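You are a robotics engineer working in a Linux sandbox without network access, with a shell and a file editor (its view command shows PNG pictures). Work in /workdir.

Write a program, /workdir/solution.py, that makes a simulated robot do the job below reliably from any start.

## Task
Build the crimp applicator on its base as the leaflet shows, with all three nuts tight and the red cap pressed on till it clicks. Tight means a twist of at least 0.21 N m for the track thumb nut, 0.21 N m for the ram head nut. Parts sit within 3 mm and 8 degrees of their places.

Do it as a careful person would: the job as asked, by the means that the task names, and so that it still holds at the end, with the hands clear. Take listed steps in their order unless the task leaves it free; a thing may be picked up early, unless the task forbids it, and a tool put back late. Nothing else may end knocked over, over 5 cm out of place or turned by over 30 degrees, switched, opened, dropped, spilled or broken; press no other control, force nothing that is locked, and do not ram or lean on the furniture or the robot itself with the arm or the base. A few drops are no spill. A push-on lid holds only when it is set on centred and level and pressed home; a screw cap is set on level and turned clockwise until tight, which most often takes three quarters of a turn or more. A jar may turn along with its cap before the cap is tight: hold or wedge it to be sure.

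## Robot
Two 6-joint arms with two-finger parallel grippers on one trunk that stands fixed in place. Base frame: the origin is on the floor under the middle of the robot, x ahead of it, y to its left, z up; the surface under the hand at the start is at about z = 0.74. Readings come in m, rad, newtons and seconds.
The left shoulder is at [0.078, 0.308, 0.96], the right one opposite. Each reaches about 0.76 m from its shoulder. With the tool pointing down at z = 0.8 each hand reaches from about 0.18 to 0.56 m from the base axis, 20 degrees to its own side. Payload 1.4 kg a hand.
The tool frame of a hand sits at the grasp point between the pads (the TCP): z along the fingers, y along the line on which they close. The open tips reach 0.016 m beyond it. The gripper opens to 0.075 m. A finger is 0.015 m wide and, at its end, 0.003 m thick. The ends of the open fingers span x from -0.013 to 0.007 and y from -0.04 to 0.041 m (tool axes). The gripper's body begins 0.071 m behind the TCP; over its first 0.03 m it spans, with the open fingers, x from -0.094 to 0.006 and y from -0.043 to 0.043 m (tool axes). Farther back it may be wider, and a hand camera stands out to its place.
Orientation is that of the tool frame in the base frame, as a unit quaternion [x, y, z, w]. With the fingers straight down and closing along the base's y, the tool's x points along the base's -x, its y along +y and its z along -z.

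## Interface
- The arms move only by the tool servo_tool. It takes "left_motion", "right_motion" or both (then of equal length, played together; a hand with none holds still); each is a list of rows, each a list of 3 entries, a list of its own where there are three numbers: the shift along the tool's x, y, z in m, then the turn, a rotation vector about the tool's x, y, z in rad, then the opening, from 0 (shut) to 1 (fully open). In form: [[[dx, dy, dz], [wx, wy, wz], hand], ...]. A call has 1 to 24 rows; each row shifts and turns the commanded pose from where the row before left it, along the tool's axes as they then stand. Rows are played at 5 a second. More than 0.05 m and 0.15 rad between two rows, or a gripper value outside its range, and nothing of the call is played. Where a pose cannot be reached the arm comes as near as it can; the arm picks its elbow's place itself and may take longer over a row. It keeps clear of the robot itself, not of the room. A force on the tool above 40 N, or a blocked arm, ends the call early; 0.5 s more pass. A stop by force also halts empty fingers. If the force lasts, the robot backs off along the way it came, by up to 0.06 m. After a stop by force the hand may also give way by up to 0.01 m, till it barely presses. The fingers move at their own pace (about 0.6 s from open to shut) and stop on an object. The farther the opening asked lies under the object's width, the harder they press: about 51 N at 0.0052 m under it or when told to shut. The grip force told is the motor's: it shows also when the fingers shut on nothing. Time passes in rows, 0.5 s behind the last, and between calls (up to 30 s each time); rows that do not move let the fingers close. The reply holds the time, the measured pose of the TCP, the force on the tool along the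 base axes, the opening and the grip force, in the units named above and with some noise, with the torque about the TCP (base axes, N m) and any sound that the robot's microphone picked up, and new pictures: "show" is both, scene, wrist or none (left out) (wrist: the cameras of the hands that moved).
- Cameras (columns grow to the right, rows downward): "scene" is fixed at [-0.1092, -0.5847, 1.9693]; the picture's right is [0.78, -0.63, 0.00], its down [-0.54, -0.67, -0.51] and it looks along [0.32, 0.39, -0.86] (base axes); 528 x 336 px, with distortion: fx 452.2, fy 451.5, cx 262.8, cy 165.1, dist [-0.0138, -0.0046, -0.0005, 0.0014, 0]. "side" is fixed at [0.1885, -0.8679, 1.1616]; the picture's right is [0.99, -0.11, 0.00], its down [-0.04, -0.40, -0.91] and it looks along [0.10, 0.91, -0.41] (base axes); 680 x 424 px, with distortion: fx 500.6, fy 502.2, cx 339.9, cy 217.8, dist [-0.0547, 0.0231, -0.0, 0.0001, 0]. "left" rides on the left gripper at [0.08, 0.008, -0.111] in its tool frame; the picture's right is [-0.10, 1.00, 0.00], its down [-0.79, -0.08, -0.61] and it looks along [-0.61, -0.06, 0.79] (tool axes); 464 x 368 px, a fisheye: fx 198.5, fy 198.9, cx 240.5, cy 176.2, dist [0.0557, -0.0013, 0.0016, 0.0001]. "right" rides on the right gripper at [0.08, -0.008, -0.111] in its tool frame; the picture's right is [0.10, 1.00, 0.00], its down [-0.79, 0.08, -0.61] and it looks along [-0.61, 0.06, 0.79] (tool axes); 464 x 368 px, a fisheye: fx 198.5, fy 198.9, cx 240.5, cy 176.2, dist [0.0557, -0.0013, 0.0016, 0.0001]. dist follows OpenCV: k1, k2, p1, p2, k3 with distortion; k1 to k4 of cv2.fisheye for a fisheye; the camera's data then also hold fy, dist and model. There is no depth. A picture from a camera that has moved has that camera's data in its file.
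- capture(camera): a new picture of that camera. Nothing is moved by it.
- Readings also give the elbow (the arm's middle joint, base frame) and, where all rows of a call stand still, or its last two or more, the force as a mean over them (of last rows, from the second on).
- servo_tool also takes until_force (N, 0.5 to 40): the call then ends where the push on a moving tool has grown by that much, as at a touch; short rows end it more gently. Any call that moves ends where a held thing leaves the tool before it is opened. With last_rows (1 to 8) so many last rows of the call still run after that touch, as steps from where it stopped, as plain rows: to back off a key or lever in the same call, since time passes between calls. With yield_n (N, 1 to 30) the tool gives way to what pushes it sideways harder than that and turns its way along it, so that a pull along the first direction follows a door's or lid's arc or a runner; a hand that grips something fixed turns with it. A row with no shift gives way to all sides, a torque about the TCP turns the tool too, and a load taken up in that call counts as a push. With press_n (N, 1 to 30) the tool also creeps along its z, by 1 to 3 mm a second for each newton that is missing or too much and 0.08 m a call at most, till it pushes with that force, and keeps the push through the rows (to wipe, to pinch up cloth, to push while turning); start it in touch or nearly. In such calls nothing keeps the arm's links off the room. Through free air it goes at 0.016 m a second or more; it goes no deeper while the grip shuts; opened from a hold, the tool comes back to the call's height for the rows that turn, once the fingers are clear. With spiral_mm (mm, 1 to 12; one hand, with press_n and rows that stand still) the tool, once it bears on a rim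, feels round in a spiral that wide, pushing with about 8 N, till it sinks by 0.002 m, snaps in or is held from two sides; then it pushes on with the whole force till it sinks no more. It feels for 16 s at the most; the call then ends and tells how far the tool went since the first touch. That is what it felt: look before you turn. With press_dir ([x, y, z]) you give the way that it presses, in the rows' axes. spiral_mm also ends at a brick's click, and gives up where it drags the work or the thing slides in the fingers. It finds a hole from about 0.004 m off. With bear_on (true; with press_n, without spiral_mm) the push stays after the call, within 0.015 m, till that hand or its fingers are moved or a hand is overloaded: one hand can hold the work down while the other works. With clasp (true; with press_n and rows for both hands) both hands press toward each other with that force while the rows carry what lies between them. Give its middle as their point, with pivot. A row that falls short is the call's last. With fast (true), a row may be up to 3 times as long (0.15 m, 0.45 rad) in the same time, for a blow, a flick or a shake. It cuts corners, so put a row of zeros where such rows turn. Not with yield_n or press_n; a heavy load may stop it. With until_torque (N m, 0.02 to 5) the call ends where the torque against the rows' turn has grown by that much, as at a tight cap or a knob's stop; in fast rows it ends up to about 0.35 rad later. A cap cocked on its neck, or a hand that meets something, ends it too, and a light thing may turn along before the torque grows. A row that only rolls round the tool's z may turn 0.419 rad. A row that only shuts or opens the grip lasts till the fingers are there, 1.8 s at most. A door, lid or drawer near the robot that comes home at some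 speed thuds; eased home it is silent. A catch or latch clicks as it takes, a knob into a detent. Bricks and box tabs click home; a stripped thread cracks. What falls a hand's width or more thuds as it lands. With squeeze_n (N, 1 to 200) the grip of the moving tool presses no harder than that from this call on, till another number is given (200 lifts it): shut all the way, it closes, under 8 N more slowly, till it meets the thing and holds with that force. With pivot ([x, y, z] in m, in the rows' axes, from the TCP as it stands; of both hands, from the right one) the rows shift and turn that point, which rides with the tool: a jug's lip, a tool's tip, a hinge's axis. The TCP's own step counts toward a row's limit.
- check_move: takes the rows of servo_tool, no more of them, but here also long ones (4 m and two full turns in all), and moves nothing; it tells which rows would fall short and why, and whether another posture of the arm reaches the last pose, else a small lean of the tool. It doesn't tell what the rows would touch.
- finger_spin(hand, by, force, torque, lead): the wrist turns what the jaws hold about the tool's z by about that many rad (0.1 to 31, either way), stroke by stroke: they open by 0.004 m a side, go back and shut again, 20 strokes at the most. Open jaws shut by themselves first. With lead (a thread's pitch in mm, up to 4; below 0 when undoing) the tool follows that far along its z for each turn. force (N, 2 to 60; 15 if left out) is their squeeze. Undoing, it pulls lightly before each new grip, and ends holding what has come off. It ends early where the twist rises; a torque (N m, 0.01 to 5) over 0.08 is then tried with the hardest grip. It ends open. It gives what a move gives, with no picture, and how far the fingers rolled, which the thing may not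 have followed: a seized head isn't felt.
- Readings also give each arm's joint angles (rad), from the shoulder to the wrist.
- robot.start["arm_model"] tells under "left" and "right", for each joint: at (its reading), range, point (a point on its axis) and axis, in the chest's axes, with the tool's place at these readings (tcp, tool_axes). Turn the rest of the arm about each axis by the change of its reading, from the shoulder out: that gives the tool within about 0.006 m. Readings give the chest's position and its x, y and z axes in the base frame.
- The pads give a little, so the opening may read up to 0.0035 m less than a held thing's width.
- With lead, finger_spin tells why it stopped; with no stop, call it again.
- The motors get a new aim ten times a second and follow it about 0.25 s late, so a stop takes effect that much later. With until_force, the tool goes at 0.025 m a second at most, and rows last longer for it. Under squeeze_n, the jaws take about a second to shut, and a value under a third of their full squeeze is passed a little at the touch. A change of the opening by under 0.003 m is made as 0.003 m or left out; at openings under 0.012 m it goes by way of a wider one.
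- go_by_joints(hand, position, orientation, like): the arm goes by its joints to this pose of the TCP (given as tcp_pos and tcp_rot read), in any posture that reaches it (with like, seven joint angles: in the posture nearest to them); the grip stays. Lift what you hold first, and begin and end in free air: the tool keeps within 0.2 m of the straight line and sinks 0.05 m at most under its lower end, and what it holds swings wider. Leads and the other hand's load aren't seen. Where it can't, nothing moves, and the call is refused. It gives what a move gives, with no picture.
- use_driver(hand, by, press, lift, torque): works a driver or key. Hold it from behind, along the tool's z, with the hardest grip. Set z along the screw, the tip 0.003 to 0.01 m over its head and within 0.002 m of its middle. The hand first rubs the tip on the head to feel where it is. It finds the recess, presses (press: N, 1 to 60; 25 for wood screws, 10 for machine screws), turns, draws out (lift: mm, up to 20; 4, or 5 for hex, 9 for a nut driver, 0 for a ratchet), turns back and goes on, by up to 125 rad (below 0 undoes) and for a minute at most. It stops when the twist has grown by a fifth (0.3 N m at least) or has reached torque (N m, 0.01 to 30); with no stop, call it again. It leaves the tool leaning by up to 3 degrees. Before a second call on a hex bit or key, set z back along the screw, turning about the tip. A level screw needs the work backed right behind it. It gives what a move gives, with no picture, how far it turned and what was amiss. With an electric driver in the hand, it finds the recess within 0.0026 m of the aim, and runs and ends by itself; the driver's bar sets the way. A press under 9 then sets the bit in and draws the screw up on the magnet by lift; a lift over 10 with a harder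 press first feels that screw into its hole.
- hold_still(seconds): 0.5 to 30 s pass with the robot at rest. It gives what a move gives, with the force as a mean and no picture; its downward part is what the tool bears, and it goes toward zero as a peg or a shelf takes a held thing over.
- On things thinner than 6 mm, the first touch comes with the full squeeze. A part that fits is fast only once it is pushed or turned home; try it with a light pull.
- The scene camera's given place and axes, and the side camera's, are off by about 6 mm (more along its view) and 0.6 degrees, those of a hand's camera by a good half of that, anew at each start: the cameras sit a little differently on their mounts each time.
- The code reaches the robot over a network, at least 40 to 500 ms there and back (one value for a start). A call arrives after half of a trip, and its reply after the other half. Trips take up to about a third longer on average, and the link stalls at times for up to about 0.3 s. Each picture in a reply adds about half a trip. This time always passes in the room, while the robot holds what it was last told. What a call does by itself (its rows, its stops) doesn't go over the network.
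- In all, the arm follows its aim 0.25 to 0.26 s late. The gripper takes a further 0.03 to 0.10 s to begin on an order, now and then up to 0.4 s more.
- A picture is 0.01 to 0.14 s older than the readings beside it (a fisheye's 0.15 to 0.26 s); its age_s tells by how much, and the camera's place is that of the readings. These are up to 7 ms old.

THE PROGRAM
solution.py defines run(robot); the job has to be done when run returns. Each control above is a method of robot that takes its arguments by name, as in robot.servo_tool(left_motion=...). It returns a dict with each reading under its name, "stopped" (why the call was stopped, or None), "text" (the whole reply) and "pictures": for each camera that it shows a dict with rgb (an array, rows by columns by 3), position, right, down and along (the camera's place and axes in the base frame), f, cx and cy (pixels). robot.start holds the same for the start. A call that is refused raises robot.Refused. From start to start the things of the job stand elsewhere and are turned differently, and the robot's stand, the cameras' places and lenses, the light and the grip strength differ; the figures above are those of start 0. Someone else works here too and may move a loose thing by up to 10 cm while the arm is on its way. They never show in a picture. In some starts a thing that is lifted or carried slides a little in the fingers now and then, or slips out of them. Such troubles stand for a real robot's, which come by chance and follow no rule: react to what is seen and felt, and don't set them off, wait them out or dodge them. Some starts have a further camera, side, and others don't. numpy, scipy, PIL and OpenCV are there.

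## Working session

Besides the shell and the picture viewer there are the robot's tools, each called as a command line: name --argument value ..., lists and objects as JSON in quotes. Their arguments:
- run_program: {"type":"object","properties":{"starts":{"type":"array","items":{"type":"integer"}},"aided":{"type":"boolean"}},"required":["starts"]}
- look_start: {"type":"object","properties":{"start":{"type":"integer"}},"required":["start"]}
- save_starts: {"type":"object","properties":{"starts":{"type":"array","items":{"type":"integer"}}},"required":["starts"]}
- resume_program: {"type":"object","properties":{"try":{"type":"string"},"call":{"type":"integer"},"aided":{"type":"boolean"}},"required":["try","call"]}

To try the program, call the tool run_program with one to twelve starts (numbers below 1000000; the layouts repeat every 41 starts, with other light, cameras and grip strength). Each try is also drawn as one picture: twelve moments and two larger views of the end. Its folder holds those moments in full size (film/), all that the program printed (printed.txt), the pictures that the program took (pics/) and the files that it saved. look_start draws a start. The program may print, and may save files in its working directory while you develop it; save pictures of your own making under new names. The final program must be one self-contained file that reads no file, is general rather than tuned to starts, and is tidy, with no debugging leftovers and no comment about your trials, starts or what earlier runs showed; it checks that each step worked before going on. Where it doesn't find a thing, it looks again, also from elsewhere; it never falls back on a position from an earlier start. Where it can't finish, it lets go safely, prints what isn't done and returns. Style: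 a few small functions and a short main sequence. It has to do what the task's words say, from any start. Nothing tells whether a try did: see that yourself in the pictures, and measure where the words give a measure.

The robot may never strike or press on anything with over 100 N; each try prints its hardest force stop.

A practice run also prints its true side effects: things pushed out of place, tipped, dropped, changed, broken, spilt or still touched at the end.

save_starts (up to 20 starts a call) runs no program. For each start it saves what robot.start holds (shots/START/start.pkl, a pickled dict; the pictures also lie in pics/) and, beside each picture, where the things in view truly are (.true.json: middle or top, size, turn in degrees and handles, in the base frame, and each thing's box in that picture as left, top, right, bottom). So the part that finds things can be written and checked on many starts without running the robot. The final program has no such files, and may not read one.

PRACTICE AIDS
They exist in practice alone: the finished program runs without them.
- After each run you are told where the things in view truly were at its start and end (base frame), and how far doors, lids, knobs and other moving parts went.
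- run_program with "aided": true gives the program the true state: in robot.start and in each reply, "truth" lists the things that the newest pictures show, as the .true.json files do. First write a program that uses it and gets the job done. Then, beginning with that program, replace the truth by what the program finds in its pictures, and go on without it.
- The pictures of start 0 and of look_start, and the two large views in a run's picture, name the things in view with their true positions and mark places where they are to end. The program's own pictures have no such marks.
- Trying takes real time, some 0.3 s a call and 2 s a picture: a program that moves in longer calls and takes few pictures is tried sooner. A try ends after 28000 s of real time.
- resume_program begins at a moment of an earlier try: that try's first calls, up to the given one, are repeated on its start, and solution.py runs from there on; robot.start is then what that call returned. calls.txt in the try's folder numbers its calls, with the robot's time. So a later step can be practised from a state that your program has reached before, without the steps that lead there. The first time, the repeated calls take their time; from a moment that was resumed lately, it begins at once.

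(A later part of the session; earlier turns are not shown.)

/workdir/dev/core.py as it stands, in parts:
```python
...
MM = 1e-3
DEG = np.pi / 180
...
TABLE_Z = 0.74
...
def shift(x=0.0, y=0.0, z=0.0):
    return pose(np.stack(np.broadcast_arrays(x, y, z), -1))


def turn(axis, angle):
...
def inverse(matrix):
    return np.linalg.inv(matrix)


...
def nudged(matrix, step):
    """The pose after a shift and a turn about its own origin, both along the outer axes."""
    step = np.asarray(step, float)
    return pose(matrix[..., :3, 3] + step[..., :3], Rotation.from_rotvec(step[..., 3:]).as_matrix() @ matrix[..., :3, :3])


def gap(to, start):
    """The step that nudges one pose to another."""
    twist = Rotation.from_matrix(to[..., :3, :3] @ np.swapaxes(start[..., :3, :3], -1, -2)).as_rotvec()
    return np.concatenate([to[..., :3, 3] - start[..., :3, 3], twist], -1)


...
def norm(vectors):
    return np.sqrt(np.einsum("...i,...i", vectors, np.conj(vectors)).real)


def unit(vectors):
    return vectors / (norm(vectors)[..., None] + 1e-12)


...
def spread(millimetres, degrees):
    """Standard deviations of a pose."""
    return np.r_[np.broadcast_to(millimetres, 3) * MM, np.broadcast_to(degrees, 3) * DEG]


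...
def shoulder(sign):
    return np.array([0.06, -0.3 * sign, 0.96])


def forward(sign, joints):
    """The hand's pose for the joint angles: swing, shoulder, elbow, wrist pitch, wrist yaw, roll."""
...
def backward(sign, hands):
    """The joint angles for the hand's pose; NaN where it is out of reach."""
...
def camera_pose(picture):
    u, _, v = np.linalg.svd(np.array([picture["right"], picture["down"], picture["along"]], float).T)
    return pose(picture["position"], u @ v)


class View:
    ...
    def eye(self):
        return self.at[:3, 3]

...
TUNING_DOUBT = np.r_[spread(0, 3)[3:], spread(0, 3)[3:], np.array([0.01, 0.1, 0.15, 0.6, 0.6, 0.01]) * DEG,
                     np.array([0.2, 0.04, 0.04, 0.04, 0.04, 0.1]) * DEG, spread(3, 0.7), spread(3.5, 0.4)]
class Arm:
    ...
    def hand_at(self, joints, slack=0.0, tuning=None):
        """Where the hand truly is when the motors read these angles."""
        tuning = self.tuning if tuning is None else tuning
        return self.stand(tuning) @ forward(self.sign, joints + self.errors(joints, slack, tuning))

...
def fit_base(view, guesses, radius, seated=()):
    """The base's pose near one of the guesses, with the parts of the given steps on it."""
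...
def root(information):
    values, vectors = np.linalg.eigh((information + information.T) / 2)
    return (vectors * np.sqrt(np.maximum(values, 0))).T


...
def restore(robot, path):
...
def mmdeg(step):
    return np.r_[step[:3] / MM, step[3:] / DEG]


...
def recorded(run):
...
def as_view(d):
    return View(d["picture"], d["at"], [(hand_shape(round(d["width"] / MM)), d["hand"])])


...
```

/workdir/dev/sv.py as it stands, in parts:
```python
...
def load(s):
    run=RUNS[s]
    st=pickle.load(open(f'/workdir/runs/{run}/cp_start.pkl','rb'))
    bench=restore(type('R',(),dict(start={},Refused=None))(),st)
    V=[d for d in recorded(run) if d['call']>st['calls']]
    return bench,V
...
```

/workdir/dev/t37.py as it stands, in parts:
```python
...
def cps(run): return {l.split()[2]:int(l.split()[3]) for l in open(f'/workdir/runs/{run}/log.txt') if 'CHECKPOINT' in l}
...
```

View /workdir/v/a.png

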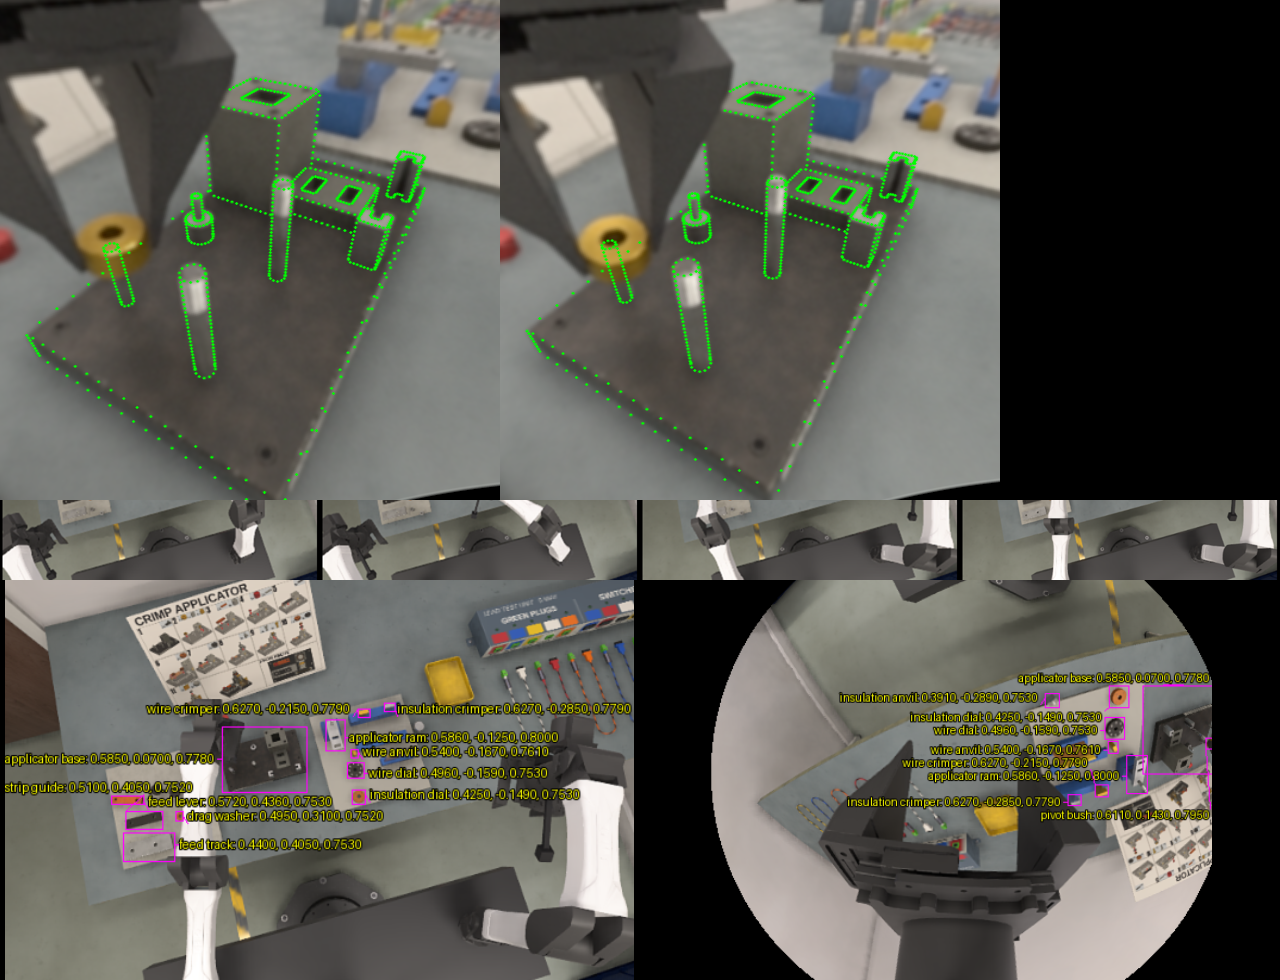

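```bash
cd /workdir/dev; cat > t52.py <<'E'
from t37 import *
import sys
for run in sys.argv[1:]:
    bench=restore(Rb,f'/workdir/runs/{run}/cp_start.pkl'); out=[]
    for d in recorded(run):
        arm=bench.arms[d['side']=='right']; q=backward(arm.sign,camera_pose(d['picture'])@inverse(arm.told_mount))
        if q[2]>0.68 or norm(d['at'][:3,3]-bench.base[:3,3])>0.33: continue
        f=fit_base(as_view(d),[bench.base],22); e=gap(f.at,bench.base)
        rad=unit((d['hand'][:3,3]-shoulder(arm.sign))*[1,1,0])
        if f.support>0.28: out.append((d['side'][0],d['call'],q[1],q[2],q[3],q[4],e[:3]@rad/MM,e[2]/MM,arm.tuning[2]/DEG))
        if len(out)>11: break
    print(run,'\n  '+'\n  '.join('%s %d lift %.2f elb %.2f pitch %.2f yaw %.2f: rad %.1f z %.1f  (elbow zero %.1f)'%o for o in out if o[3]<0.56 or o[2]>1.1))
E
OMP_NUM_THREADS=1 python t52.py 047_start71 047_start34 046_start32 > /tmp/a.txt &  OMP_NUM_THREADS=1 python t52.py 047_start2 044_start58 044_start51 > /tmp/b.txt; wait; cat /tmp/a.txt /tmp/b.txt
```

```text
047_start71 
  l 16 lift 1.07 elb 0.55 pitch 1.29 yaw 0.78: rad 0.8 z 0.3  (elbow zero 1.2)
  l 22 lift 1.11 elb 0.63 pitch 1.10 yaw -0.88: rad -5.2 z -0.6  (elbow zero 1.2)
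  r 42 lift 1.10 elb 0.50 pitch 1.31 yaw 0.64: rad 0.7 z 0.4  (elbow zero -0.8)
  r 145 lift 1.14 elb 0.51 pitch 1.36 yaw -0.14: rad 1.6 z 0.2  (elbow zero -0.8)
  l 183 lift 1.35 elb 0.54 pitch 1.45 yaw -0.36: rad -1.6 z -1.2  (elbow zero 1.2)
  l 187 lift 1.41 elb 0.54 pitch 1.40 yaw -0.36: rad -1.7 z -0.7  (elbow zero 1.2)
  l 191 lift 1.31 elb 0.45 pitch 1.05 yaw 0.30: rad 1.8 z 1.3  (elbow zero 1.2)
  l 193 lift 1.33 elb 0.50 pitch 1.00 yaw 0.28: rad 1.3 z 1.2  (elbow zero 1.2)
  l 198 lift 1.31 elb 0.63 pitch 0.86 yaw 0.29: rad -1.0 z -1.2  (elbow zero 1.2)
  l 205 lift 1.32 elb 0.62 pitch 0.86 yaw 0.32: rad -2.0 z -3.3  (elbow zero 1.2)
047_start34 
  r 37 lift 1.12 elb 0.57 pitch 0.99 yaw -0.81: rad 0.3 z -0.1  (elbow zero 1.1)
  l 97 lift 1.13 elb 0.60 pitch 0.97 yaw 0.12: rad 2.9 z -1.1  (elbow zero -0.7)
  l 99 lift 1.24 elb 0.54 pitch 0.94 yaw 0.12: rad 7.1 z 0.1  (elbow zero -0.7)
  l 103 lift 1.28 elb 0.47 pitch 0.97 yaw 0.12: rad 11.0 z -1.6  (elbow zero -0.7)
046_start32 
  l 12 lift 1.07 elb 0.50 pitch 1.10 yaw -0.26: rad 0.6 z -1.7  (elbow zero 1.5)
  l 98 lift 1.23 elb 0.49 pitch 1.37 yaw 0.22: rad 0.7 z 0.9  (elbow zero 1.5)
  l 100 lift 1.22 elb 0.61 pitch 1.25 yaw 0.22: rad 0.8 z 1.6  (elbow zero 1.5)
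  r 146 lift 1.13 elb 0.46 pitch 1.45 yaw -0.24: rad 0.6 z -0.5  (elbow zero 0.8)
  r 148 lift 1.22 elb 0.54 pitch 1.27 yaw -0.24: rad 0.0 z -0.8  (elbow zero 0.8)
  r 153 lift 1.24 elb 0.45 pitch 1.34 yaw -0.23: rad 1.0 z 0.0  (elbow zero 0.8)
  l 170 lift 1.21 elb 0.51 pitch 1.19 yaw 0.57: rad 1.3 z 0.5  (elbow zero 1.5)
  l 176 lift 1.21 elb 0.63 pitch 1.06 yaw 0.59: rad 0.7 z 0.3  (elbow zero 1.5)
  l 214 lift 1.19 elb 0.54 pitch 1.38 yaw -0.17: rad 0.6 z 1.4  (elbow zero 1.5)
047_start2 
  r 39 lift 1.01 elb 0.53 pitch 1.37 yaw -0.15: rad -0.3 z -0.2  (elbow zero -0.5)
  r 41 lift 1.08 elb 0.55 pitch 1.28 yaw 0.64: rad -1.4 z -0.4  (elbow zero -0.5)
  l 99 lift 1.16 elb 0.55 pitch 1.07 yaw 0.04: rad -0.0 z 0.2  (elbow zero 1.3)
  l 101 lift 1.28 elb 0.44 pitch 1.07 yaw 0.05: rad 0.5 z 0.2  (elbow zero 1.3)
  l 258 lift 1.29 elb 0.50 pitch 1.21 yaw 0.51: rad 0.5 z 0.0  (elbow zero 1.3)
  l 260 lift 1.32 elb 0.54 pitch 1.15 yaw 0.49: rad 0.0 z 0.1  (elbow zero 1.3)
  l 335 lift 1.27 elb 0.58 pitch 0.73 yaw 0.27: rad 0.0 z -0.2  (elbow zero 1.3)
  l 425 lift 1.13 elb 0.67 pitch 1.33 yaw -0.11: rad -0.1 z 1.1  (elbow zero 1.3)
  l 432 lift 1.14 elb 0.66 pitch 1.34 yaw -0.12: rad -0.1 z 1.7  (elbow zero 1.3)
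  l 447 lift 1.23 elb 0.52 pitch 1.33 yaw -0.22: rad 0.2 z 0.7  (elbow zero 1.3)
044_start58 
  l 10 lift 1.10 elb 0.64 pitch 1.09 yaw -0.88: rad -2.1 z 0.8  (elbow zero 1.3)
  l 98 lift 1.17 elb 0.57 pitch 1.31 yaw 0.21: rad 2.9 z 0.6  (elbow zero 1.3)
  l 100 lift 1.30 elb 0.44 pitch 1.30 yaw 0.23: rad 6.1 z 0.5  (elbow zero 1.3)
  l 106 lift 1.19 elb 0.53 pitch 1.36 yaw 0.16: rad 4.2 z 1.1  (elbow zero 1.3)
  l 108 lift 1.22 elb 0.59 pitch 1.23 yaw 0.24: rad 2.8 z -0.1  (elbow zero 1.3)
  l 114 lift 1.23 elb 0.61 pitch 1.18 yaw 0.24: rad 2.7 z 0.7  (elbow zero 1.3)
  l 480 lift 1.15 elb 0.67 pitch 1.24 yaw -0.29: rad 1.0 z 0.8  (elbow zero 1.3)
044_start51 
  l 12 lift 1.04 elb 0.56 pitch 1.39 yaw -0.40: rad -1.0 z -2.0  (elbow zero 0.4)
  r 39 lift 1.09 elb 0.53 pitch 1.30 yaw 0.64: rad -1.2 z 0.5  (elbow zero -0.6)
  r 47 lift 1.14 elb 0.55 pitch 0.99 yaw -0.80: rad 2.4 z 1.9  (elbow zero -0.6)
  l 193 lift 1.27 elb 0.50 pitch 1.17 yaw 0.46: rad 0.2 z 1.3  (elbow zero 0.4)
  l 195 lift 1.32 elb 0.55 pitch 1.08 yaw 0.46: rad -0.5 z 1.2  (elbow zero 0.4)
  l 203 lift 1.34 elb 0.61 pitch 0.98 yaw 0.48: rad -2.7 z -3.0  (elbow zero 0.4)
  l 206 lift 1.33 elb 0.55 pitch 1.06 yaw 0.43: rad 0.2 z 3.0  (elbow zero 0.4)
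  l 208 lift 1.33 elb 0.56 pitch 1.05 yaw 0.47: rad -1.0 z -0.4  (elbow zero 0.4)
  l 216 lift 1.34 elb 0.60 pitch 0.99 yaw 0.49: rad -1.8 z -1.8  (elbow zero 0.4)
```

```bash
cd /workdir; cd dev; cat > t53.py <<'E'
from t37 import *
import sys
# true camera poses from the true base, against the told ones
def data(run,n=40):
    bench=restore(Rb,f'/workdir/runs/{run}/cp_start.pkl'); T=[t for t in pickle.load(open(f'/workdir/runs/{run}/truth.pkl','rb')) if 'base' in t['name']][0]
    tb=shift(*T['centre'][:2],TABLE_Z)@turn('z',(T['yaw']+90)*DEG); out=[]
    for d in recorded(run):
        if norm(d['at'][:3,3]-bench.base[:3,3])>0.33: continue
        arm=bench.arms[d['side']=='right']; told=camera_pose(d['picture'])@inverse(arm.told_mount); q=backward(arm.sign,told)
        f=fit_base(as_view(d),[bench.base],22)
        if f.support>0.3: out.append(dict(side=d['side'],call=d['call'],q=q,told=told,cam=tb@inverse(f.at)@d['at'],mine=d['hand'],info=f.information,seen=inverse(d['at'])@f.at))
        if len(out)>=n: break
    return bench,tb,out
if __name__=='__main__':
    run=sys.argv[1]; bench,tb,out=data(run); pickle.dump((tb,out),open(f'/tmp/{run}.pkl','wb'))
    print('frame',mmdeg(gap(bench.base,tb)))
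    for o in out:
        if o['side']!='left': continue
        arm=bench.arms[0]; true=o['cam']@inverse(arm.mount)
        print(o['call'],o['q'],'world',mmdeg(gap(true,o['told'])).round(1),'tool',mmdeg(gap(inverse(o['told'])@true,np.eye(4))).round(1))
E
OMP_NUM_THREADS=1 python t53.py 047_start34
```

```text
frame [-5.55 16.19  0.    0.    0.    1.62]
8 [-0.68  0.73  1.22  1.03 -0.73 -1.13] world [ 2.  10.1  2.5  3.6  3.  -1. ] tool [-6.2  7.8  3.7 -2.8  0.4  3.9]
10 [-0.67  1.01  0.62  1.26 -0.5  -1.8 ] world [-1.9  8.6 -3.7  3.6  3.  -1.5] tool [-5.6  6.4  4.4 -3.  -1.3  3.7]
12 [-0.26  0.73  1.22  0.86  0.3  -1.71] world [-0.9  1.3 -8.4  2.4  3.2 -1.1] tool [-3.7  3.3  6.9 -3.8 -1.6  0.4]
14 [-0.53  0.95  0.59  1.06  0.12 -0.22] world [-0.8 13.1 -7.6  3.1  2.3 -0.9] tool [ 7.5 13.1  1.4 -1.7  3.4  1.1]
16 [-0.42  0.73  1.31  0.36 -0.19 -0.04] world [ 0.5  5.3 -8.7  3.1  3.3 -0.6] tool [ 7.   4.2  6.1 -0.9  3.9  2.2]
18 [-0.19  0.55  1.59  0.28  0.56  0.79] world [ 2.4  2.  -9.8  2.5  2.7 -0.1] tool [ 8.2  1.2  6.1  1.4  3.4 -0.6]
20 [-0.48  0.23  2.14 -0.11  0.31  0.17] world [  6.2   7.6 -11.1   3.3   2.1  -0. ] tool [ 9.1 10.5  5.2 -0.6  3.9  0.4]
22 [-0.16  1.06  0.7   1.07  0.84  1.02] world [-0.4  0.6 -7.1  1.9  2.3 -0.8] tool [ 5.8  0.5  4.   1.6  2.4 -1.1]
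24 [-0.68  0.83  0.96  1.32 -0.08  1.66] world [ 5.7  6.7 -0.1  3.4  1.9 -1.5] tool [ 8.7 -0.5  0.8  3.6  1.1  1.8]
57 [-0.36  0.9   0.85  1.23 -0.   -0.14] world [-1.3  7.2  0.5  2.3  3.2 -1.3] tool [ 2.7  6.8 -1.1 -1.4  3.7  1.5]
59 [-0.19  0.96  0.73  1.14  0.1  -1.01] world [-5.   2.4 -5.7  1.9  3.3 -1.5] tool [ 2.1  6.7  3.6 -3.6  1.4  1.4]
89 [0.03 1.   1.09 0.59 0.03 0.03] world [-4.3  1.2 -4.2  1.6  4.2 -0.6] tool [ 5.8  1.2  1.8 -1.1  4.2  1.2]
94 [0.03 1.09 1.02 0.56 0.03 0.03] world [-3.4  1.5 -1.9  2.1  4.1 -0.7] tool [ 3.9  1.4  0.1 -1.5  4.1  1.5]
97 [-0.27  1.13  0.6   0.97  0.12  0.21] world [-5.4  7.3 -5.5  2.6  3.2 -0.8] tool [ 9.8  3.8  1.2 -0.3  4.   1. ]
99 [-0.26  1.24  0.54  0.94  0.12  0.22] world [-9.7  6.2 -6.8  2.5  3.4 -1. ] tool [13.3  0.9  1.2 -0.1  4.2  1.1]
103 [-0.26  1.28  0.47  0.97  0.12  0.21] world [-14.1   8.1  -5.2   2.4   3.1  -0.9] tool [16.9  0.5 -2.1 -0.2  3.8  1. ]
```

```bash
cd /workdir/dev; cat > t54.py <<'E'
from t53 import *
for run in sys.argv[1:]:
    bench,tb,out=data(run,130); pickle.dump((tb,out),open(f'/tmp/{run}.pkl','wb')); print(run,len(out))
E
OMP_NUM_THREADS=1 python t54.py 047_start34 047_start71 047_start18 047_start2 044_start58 > /tmp/a.txt &  OMP_NUM_THREADS=1 python t54.py 047_start25 047_start27 047_start67 046_start32 044_start51 > /tmp/b.txt; wait; cat /tmp/a.txt /tmp/b.txt
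cat > t55.py <<'E'
from t37 import *
import glob
def fitarm(arm,rows,tb,doubt,fingers=None):
    q=np.array([o['q'] for o in rows]); seen=np.array([o['seen'] for o in rows])
    W=np.array([root(inverse(np.eye(6)+o['info']*spread(0.4,0.15)**2)@o['info']) for o in rows])
    def miss(t): return gap(arm.hand_at(q,0.0,t)@nudged(arm.told_mount,t[24:])@seen,tb)
    def res(t): return np.r_[t/doubt,(W@miss(t)[...,None]).ravel(),(t[24:]-arm.tuning[24:])/spread(0.5,0.3)]
    t=least_squares(res,arm.tuning,loss='soft_l1',f_scale=2,x_scale=doubt).x
    return t,miss(t)
if __name__=='__main__':
  for f in sorted(glob.glob('/tmp/04*_start*.pkl')):
    run=f[5:-4]; tb,out=pickle.load(open(f,'rb')); bench=restore(Rb,f'/workdir/runs/{run}/cp_start.pkl')
    for arm in bench.arms:
        rows=[o for o in out if o['side']==arm.side and o['q'][2]>0.68]
        doubt=TUNING_DOUBT.copy(); doubt[18:21]=25*MM
        t,m=fitarm(arm,rows,tb,doubt)
        park=np.array([-0.3*arm.sign,0.5,1.4,1.24,0,0])
        e=gap(arm.hand_at(park,0.0,t),forward(arm.sign,park))
        print(run[4:],arm.side[0],len(rows),'rms',(np.sqrt((m[:,:3]**2).mean(0))/MM).round(1),'zero',(t[:6]/DEG).round(1),'sag',(t[7:11]/DEG).round(2),'stand',mmdeg(t[18:24]).round(1),'err',mmdeg(e).round(1))
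E
OMP_NUM_THREADS=1 python t55.py
```

```text
047_start34 27
047_start71 130
047_start18 88
047_start2 90
044_start58 100
047_start25 74
047_start27 70
047_start67 85
046_start32 82
044_start51 86
start51 l 37 rms [1.8 2.  1.3] zero [ 0.3 -1.3  0.6 -1.4  0.4  0.9] sag [ 0.07 -0.01  0.36  0.26] stand [-4.3 -1.2  0.   0.3 -0.1  0. ] err [-1.   1.3  2.2  0.3 -1.7 -0.7]
start51 r 23 rms [1.2 1.5 0.9] zero [-0.1 -0.6 -0.2  3.5 -0.8  1.7] sag [0.06 0.09 0.32 0.44] stand [13.7 -3.7 -4.3 -0.4 -0.6 -0. ] err [-0.2  3.7  2.2  1.5  2.7 -1.8]
start58 l 45 rms [4.7 3.9 2.4] zero [ 0.4 -0.2  0.5  2.2  2.3  4.1] sag [0.06 0.03 0.49 0.54] stand [12.1  1.5 -0.6  0.4 -0.9  0. ] err [ 1.3 -2.8  2.7 -2.9  1.3 -3.6]
start58 r 46 rms [1.8 1.6 1.5] zero [-0.1 -0.4  0.5  1.1 -0.6 -1. ] sag [ 0.05 -0.03  0.57  0.45] stand [ 5.9 -1.6 -0.6 -0.3 -0.4 -0. ] err [0.1 0.3 1.4 0.7 0.9 0.9]
start32 l 34 rms [2.5 1.9 2.8] zero [ 0.8 -2.2  1.8  0.1  2.9 -2.2] sag [ 0.12 -0.08  0.4   0.31] stand [ 3.2  4.1 -2.9  0.6 -0.6  0. ] err [-0.7 -2.1  3.5 -2.3 -1.1  3. ]
start32 r 29 rms [1.4 0.9 1.7] zero [-0.2 -0.9  0.9 -1.8 -0.5  3.4] sag [0.07 0.01 0.35 0.42] stand [-4.4 -1.8 -0.3 -0.2 -0.7 -0. ] err [-0.1 -0.3  0.9 -0.1 -1.9 -3.6]
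start18 l 45 rms [4.2 2.7 3.8] zero [-0.1 -1.2  1.2 -1.8 -0.2  0.2] sag [ 0.08 -0.02  0.3   0.39] stand [-4.5  0.1  0.   0.4 -0.9 -0. ] err [-1.7  1.3  3.1  0.9 -1.8 -0.3]
start18 r 31 rms [0.7 1.1 0.7] zero [ 0.3 -0.6  0.1  2.8  1.4 -1.5] sag [0.06 0.01 0.51 0.63] stand [11.8  3.4 -2.9 -0.3 -0.4  0. ] err [-0.8  3.4  2.1 -0.8  2.8  1.8]
start2 l 51 rms [2.2 3.  1.5] zero [-0.3 -0.4  0.5 -1.4 -1.  -2.8] sag [0.05 0.02 0.39 0.26] stand [-3.   1.6  1.4  0.3 -0.6 -0. ] err [ 0.6  1.6  2.1  1.4 -1.1  2.5]
start2 r 26 rms [1.6 1.3 2.4] zero [-0.  -0.6  0.5 -2.8  0.1  2.7] sag [0.07 0.02 0.45 0.97] stand [-10.3  -1.1  -0.7  -0.1  -1.   -0. ] err [-1.  -2.3  0.5 -0.8 -2.9 -2.7]
start25 l 9 rms [1.7 0.9 2. ] zero [-0.4 -0.5  0.3  1.8 -1.8  1.3] sag [0.06 0.04 0.44 1.08] stand [ 6.3 -3.9 -1.5 -0.5 -0.5 -0. ] err [-4.  -3.2 -0.   0.6  2.3 -1.7]
start25 r 58 rms [0.7 0.9 0.6] zero [-0.   0.  -0.1  1.  -1.  -0.7] sag [ 0.04 -0.02  0.53  0.27] stand [ 3.  -2.3 -3.1 -0.1 -0.8 -0. ] err [0.4 0.9 0.9 1.1 0.1 0.7]
start27 l 42 rms [1.3 1.9 2.6] zero [-0.4 -0.8  0.7  1.9 -0.6 -0.4] sag [0.06 0.02 0.55 0.41] stand [11.9  1.1 -1.4  0.3 -0.5 -0. ] err [ 1.5 -3.4  2.3  0.2  2.  -0.1]
start27 r 27 rms [1.2 2.7 1.6] zero [-0.7  0.2 -0.3 -2.3 -1.9  1. ] sag [0.05 0.   0.6  0.45] stand [-12.3  -0.6   0.7  -0.4  -0.7  -0. ] err [-1.4 -2.7  1.8  0.8 -3.1 -1.7]
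start34 l 11 rms [0.8 1.1 0.8] zero [-0.2 -0.8 -0.7  4.2 -1.3  1.6] sag [0.04 0.1  0.28 0.13] stand [13.6 -3.1 -4.3 -0.1 -0.1 -0. ] err [-2.9 -4.5  2.8  0.1  3.7 -1.9]
start34 r 9 rms [0.3 0.5 0.5] zero [-0.1  0.2  1.5 -2.3 -0.5  1.4] sag [ 0.02 -0.04  0.22  0.21] stand [-5.7 -1.2  4.5 -0.3 -0.9 -0. ] err [-1.2 -0.4  1.8  0.  -1.6 -1.4]
start67 l 39 rms [3.7 2.2 2.7] zero [ 0.2 -1.1  0.6  0.7  0.7 -2.8] sag [0.06 0.03 0.46 0.39] stand [ 3.9  2.7  0.3  0.4 -0.2  0. ] err [-1.  -1.6  3.  -0.6  0.5  3.1]
start67 r 34 rms [1.2 1.9 1.1] zero [ 0.2 -0.3  0.5  1.5  0.1  0.6] sag [ 0.07 -0.04  0.64  0.61] stand [ 8.7 -1.4 -2.7 -0.2 -0.8  0. ] err [ 2.1  2.2  0.9  0.3  1.2 -0.4]
start71 l 22 rms [1.1 1.1 0.5] zero [ 0.2 -0.7  0.4 -1.9  0.2  1.9] sag [ 0.04 -0.03  0.39  0.41] stand [-10.4  -1.7  -0.5   0.3  -0.3   0. ] err [-4.   2.8  2.1  0.7 -2.3 -1.7]
start71 r 15 rms [0.9 1.1 0.9] zero [ 0.3  0.2 -0.7  3.6  0.7 -0. ] sag [ 0.05 -0.05  0.49 -0.04] stand [10.1 -1.4 -2.5 -0.4 -0.3  0. ] err [-0.3  1.5  3.  -0.1  3.   0.3]
```

```bash
cd /workdir/dev; cat > t56.py <<'E'
from t37 import *
import glob
REF=lambda s:np.array([-0.3*s,0.5,1.4,1.24,0,0])
def tune2(bench,rows,mode):
    arms=bench.arms; doubt=TUNING_DOUBT.copy(); mean=np.zeros(30)
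    if mode>=1: doubt[18:21]=20*MM
    if mode>=2:
        doubt[:6]=np.array([0.5,0.8,0.8,2.5,1.5,2.5])*DEG; doubt[6:12]=np.array([0.01,0.03,0.06,0.2,0.3,0.01])*DEG
        mean[6:12]=np.array([0,0.06,0,0.45,0.45,0])*DEG; mean[1]=-0.6*DEG; mean[2]=0.4*DEG; mean[22]=-0.5*DEG; doubt[21:24]=0.4*DEG
    D=[]
    for arm in arms:
        r=[o for o in rows if o['side']==arm.side]
        D.append((np.array([o['q'] for o in r]),np.array([o['seen'] for o in r]),np.array([root(o['info']) for o in r])))
    lb=lambda v:nudged(bench.base,[v[0],v[1],0,0,0,v[2]])
    def res(v):
        P=[v[:3]]
        for arm,t,(q,seen,W) in zip(arms,v[3:].reshape(2,30),D):
            P+=[(t-mean)/doubt,(W@gap(arm.hand_at(q,0.0,t)@nudged(arm.told_mount,t[24:])@seen,lb(v))[...,None]).ravel(),(t[24:]-arm.tuning[24:])/spread(0.5,0.3)]
            if mode>=1: P.append((gap(arm.hand_at(REF(arm.sign),0.0,t),forward(arm.sign,REF(arm.sign)))[:3]-[-0.7*MM,0,2*MM])/(2.2*MM))
        return np.concatenate(P)
    v=least_squares(res,np.concatenate([np.zeros(3)]+[a.tuning for a in arms]),loss='soft_l1',f_scale=2,x_scale=np.r_[.01,.01,.02,doubt,doubt],ftol=1e-5).x
    return lb(v),v[3:].reshape(2,30)
tot={m:[] for m in range(3)}
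for f in sorted(glob.glob('/tmp/04*_start*.pkl')):
    run=f[5:-4]; tb,out=pickle.load(open(f,'rb')); bench=restore(Rb,f'/workdir/runs/{run}/cp_start.pkl'); n=cps(run)['start']
    line=run[4:]
    for mode in range(3):
        base,T=tune2(bench,[o for o in out if o['call']<=n and (mode==0 or o['q'][2]>0.6)],mode); M=[]
        for o in out:
            if o['call']>n and o['q'][2]>0.68:
                k=o['side']=='right'; arm=bench.arms[k]
                M.append(gap(arm.hand_at(o['q'],0.0,T[int(k)])@nudged(arm.told_mount,T[int(k)][24:])@o['seen'],base))
        M=np.array(M); tot[mode]+=list(M)
        line+='  | med %.2f fr %s'%(np.median(norm(M[:,:3]))/MM,mmdeg(gap(base,tb))[[0,1,5]].round(1))
    print(line)
for m in tot:
    M=np.abs(np.array(tot[m])); print(m,mmdeg(np.median(M,0)),np.percentile(norm(M[:,:3]),[50,75,85])/MM)
E
OMP_NUM_THREADS=1 python t56.py
```

```text
start51  | med 1.81 fr [-2.1 -9.7 -1.3]  | med 1.60 fr [-0.3 -2.2  0.2]  | med 1.55 fr [-0.4 -2.5  0.1]
start58  | med 1.63 fr [-9.2  5.   0.7]  | med 1.72 fr [-2.1  1.5  0.2]  | med 1.63 fr [-2.2  1.4  0.1]
start32  | med 2.02 fr [-0.   7.4  0.9]  | med 1.80 fr [-1.2  1.9 -0.2]  | med 1.73 fr [-1.3  1.3 -0.2]
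start18  | med 1.94 fr [ -2.7 -12.2  -1.2]  | med 1.94 fr [ 0.5 -2.   0.1]  | med 1.75 fr [ 0.5 -2.   0.1]
start2  | med 1.79 fr [7.1 9.  1. ]  | med 1.83 fr [-0.5  2.   0.1]  | med 1.85 fr [-0.6  1.9  0.1]
start25  | med 1.22 fr [-2.5  4.3  0.4]  | med 1.21 fr [ 0.6 -0.5 -0.1]  | med 1.22 fr [ 0.8  0.3 -0. ]
start27  | med 1.45 fr [ 2.  14.   2.1]  | med 1.47 fr [0.1 2.7 0.1]  | med 1.47 fr [0.2 2.6 0.2]
start34  | med 1.18 fr [-7.3 18.1  1.8]  | med 1.22 fr [ 0.1  2.5 -0. ]  | med 1.10 fr [0.2 2.3 0. ]
start67  | med 1.68 fr [-6.  -4.1 -0.4]  | med 1.69 fr [-2.  -0.5 -0.1]  | med 1.63 fr [-1.7 -0.1 -0.1]
start71  | med 1.75 fr [ -1.2 -16.1  -2. ]  | med 1.95 fr [ 1.1 -4.2 -0.3]  | med 1.86 fr [ 1.2 -4.3 -0.3]
0 [0.79 0.94 0.66 0.2  0.19 0.13] [1.68 2.65 3.77]
1 [0.79 0.89 0.61 0.21 0.2  0.13] [1.67 2.64 3.66]
2 [0.73 0.89 0.59 0.2  0.2  0.13] [1.62 2.45 3.38]
```

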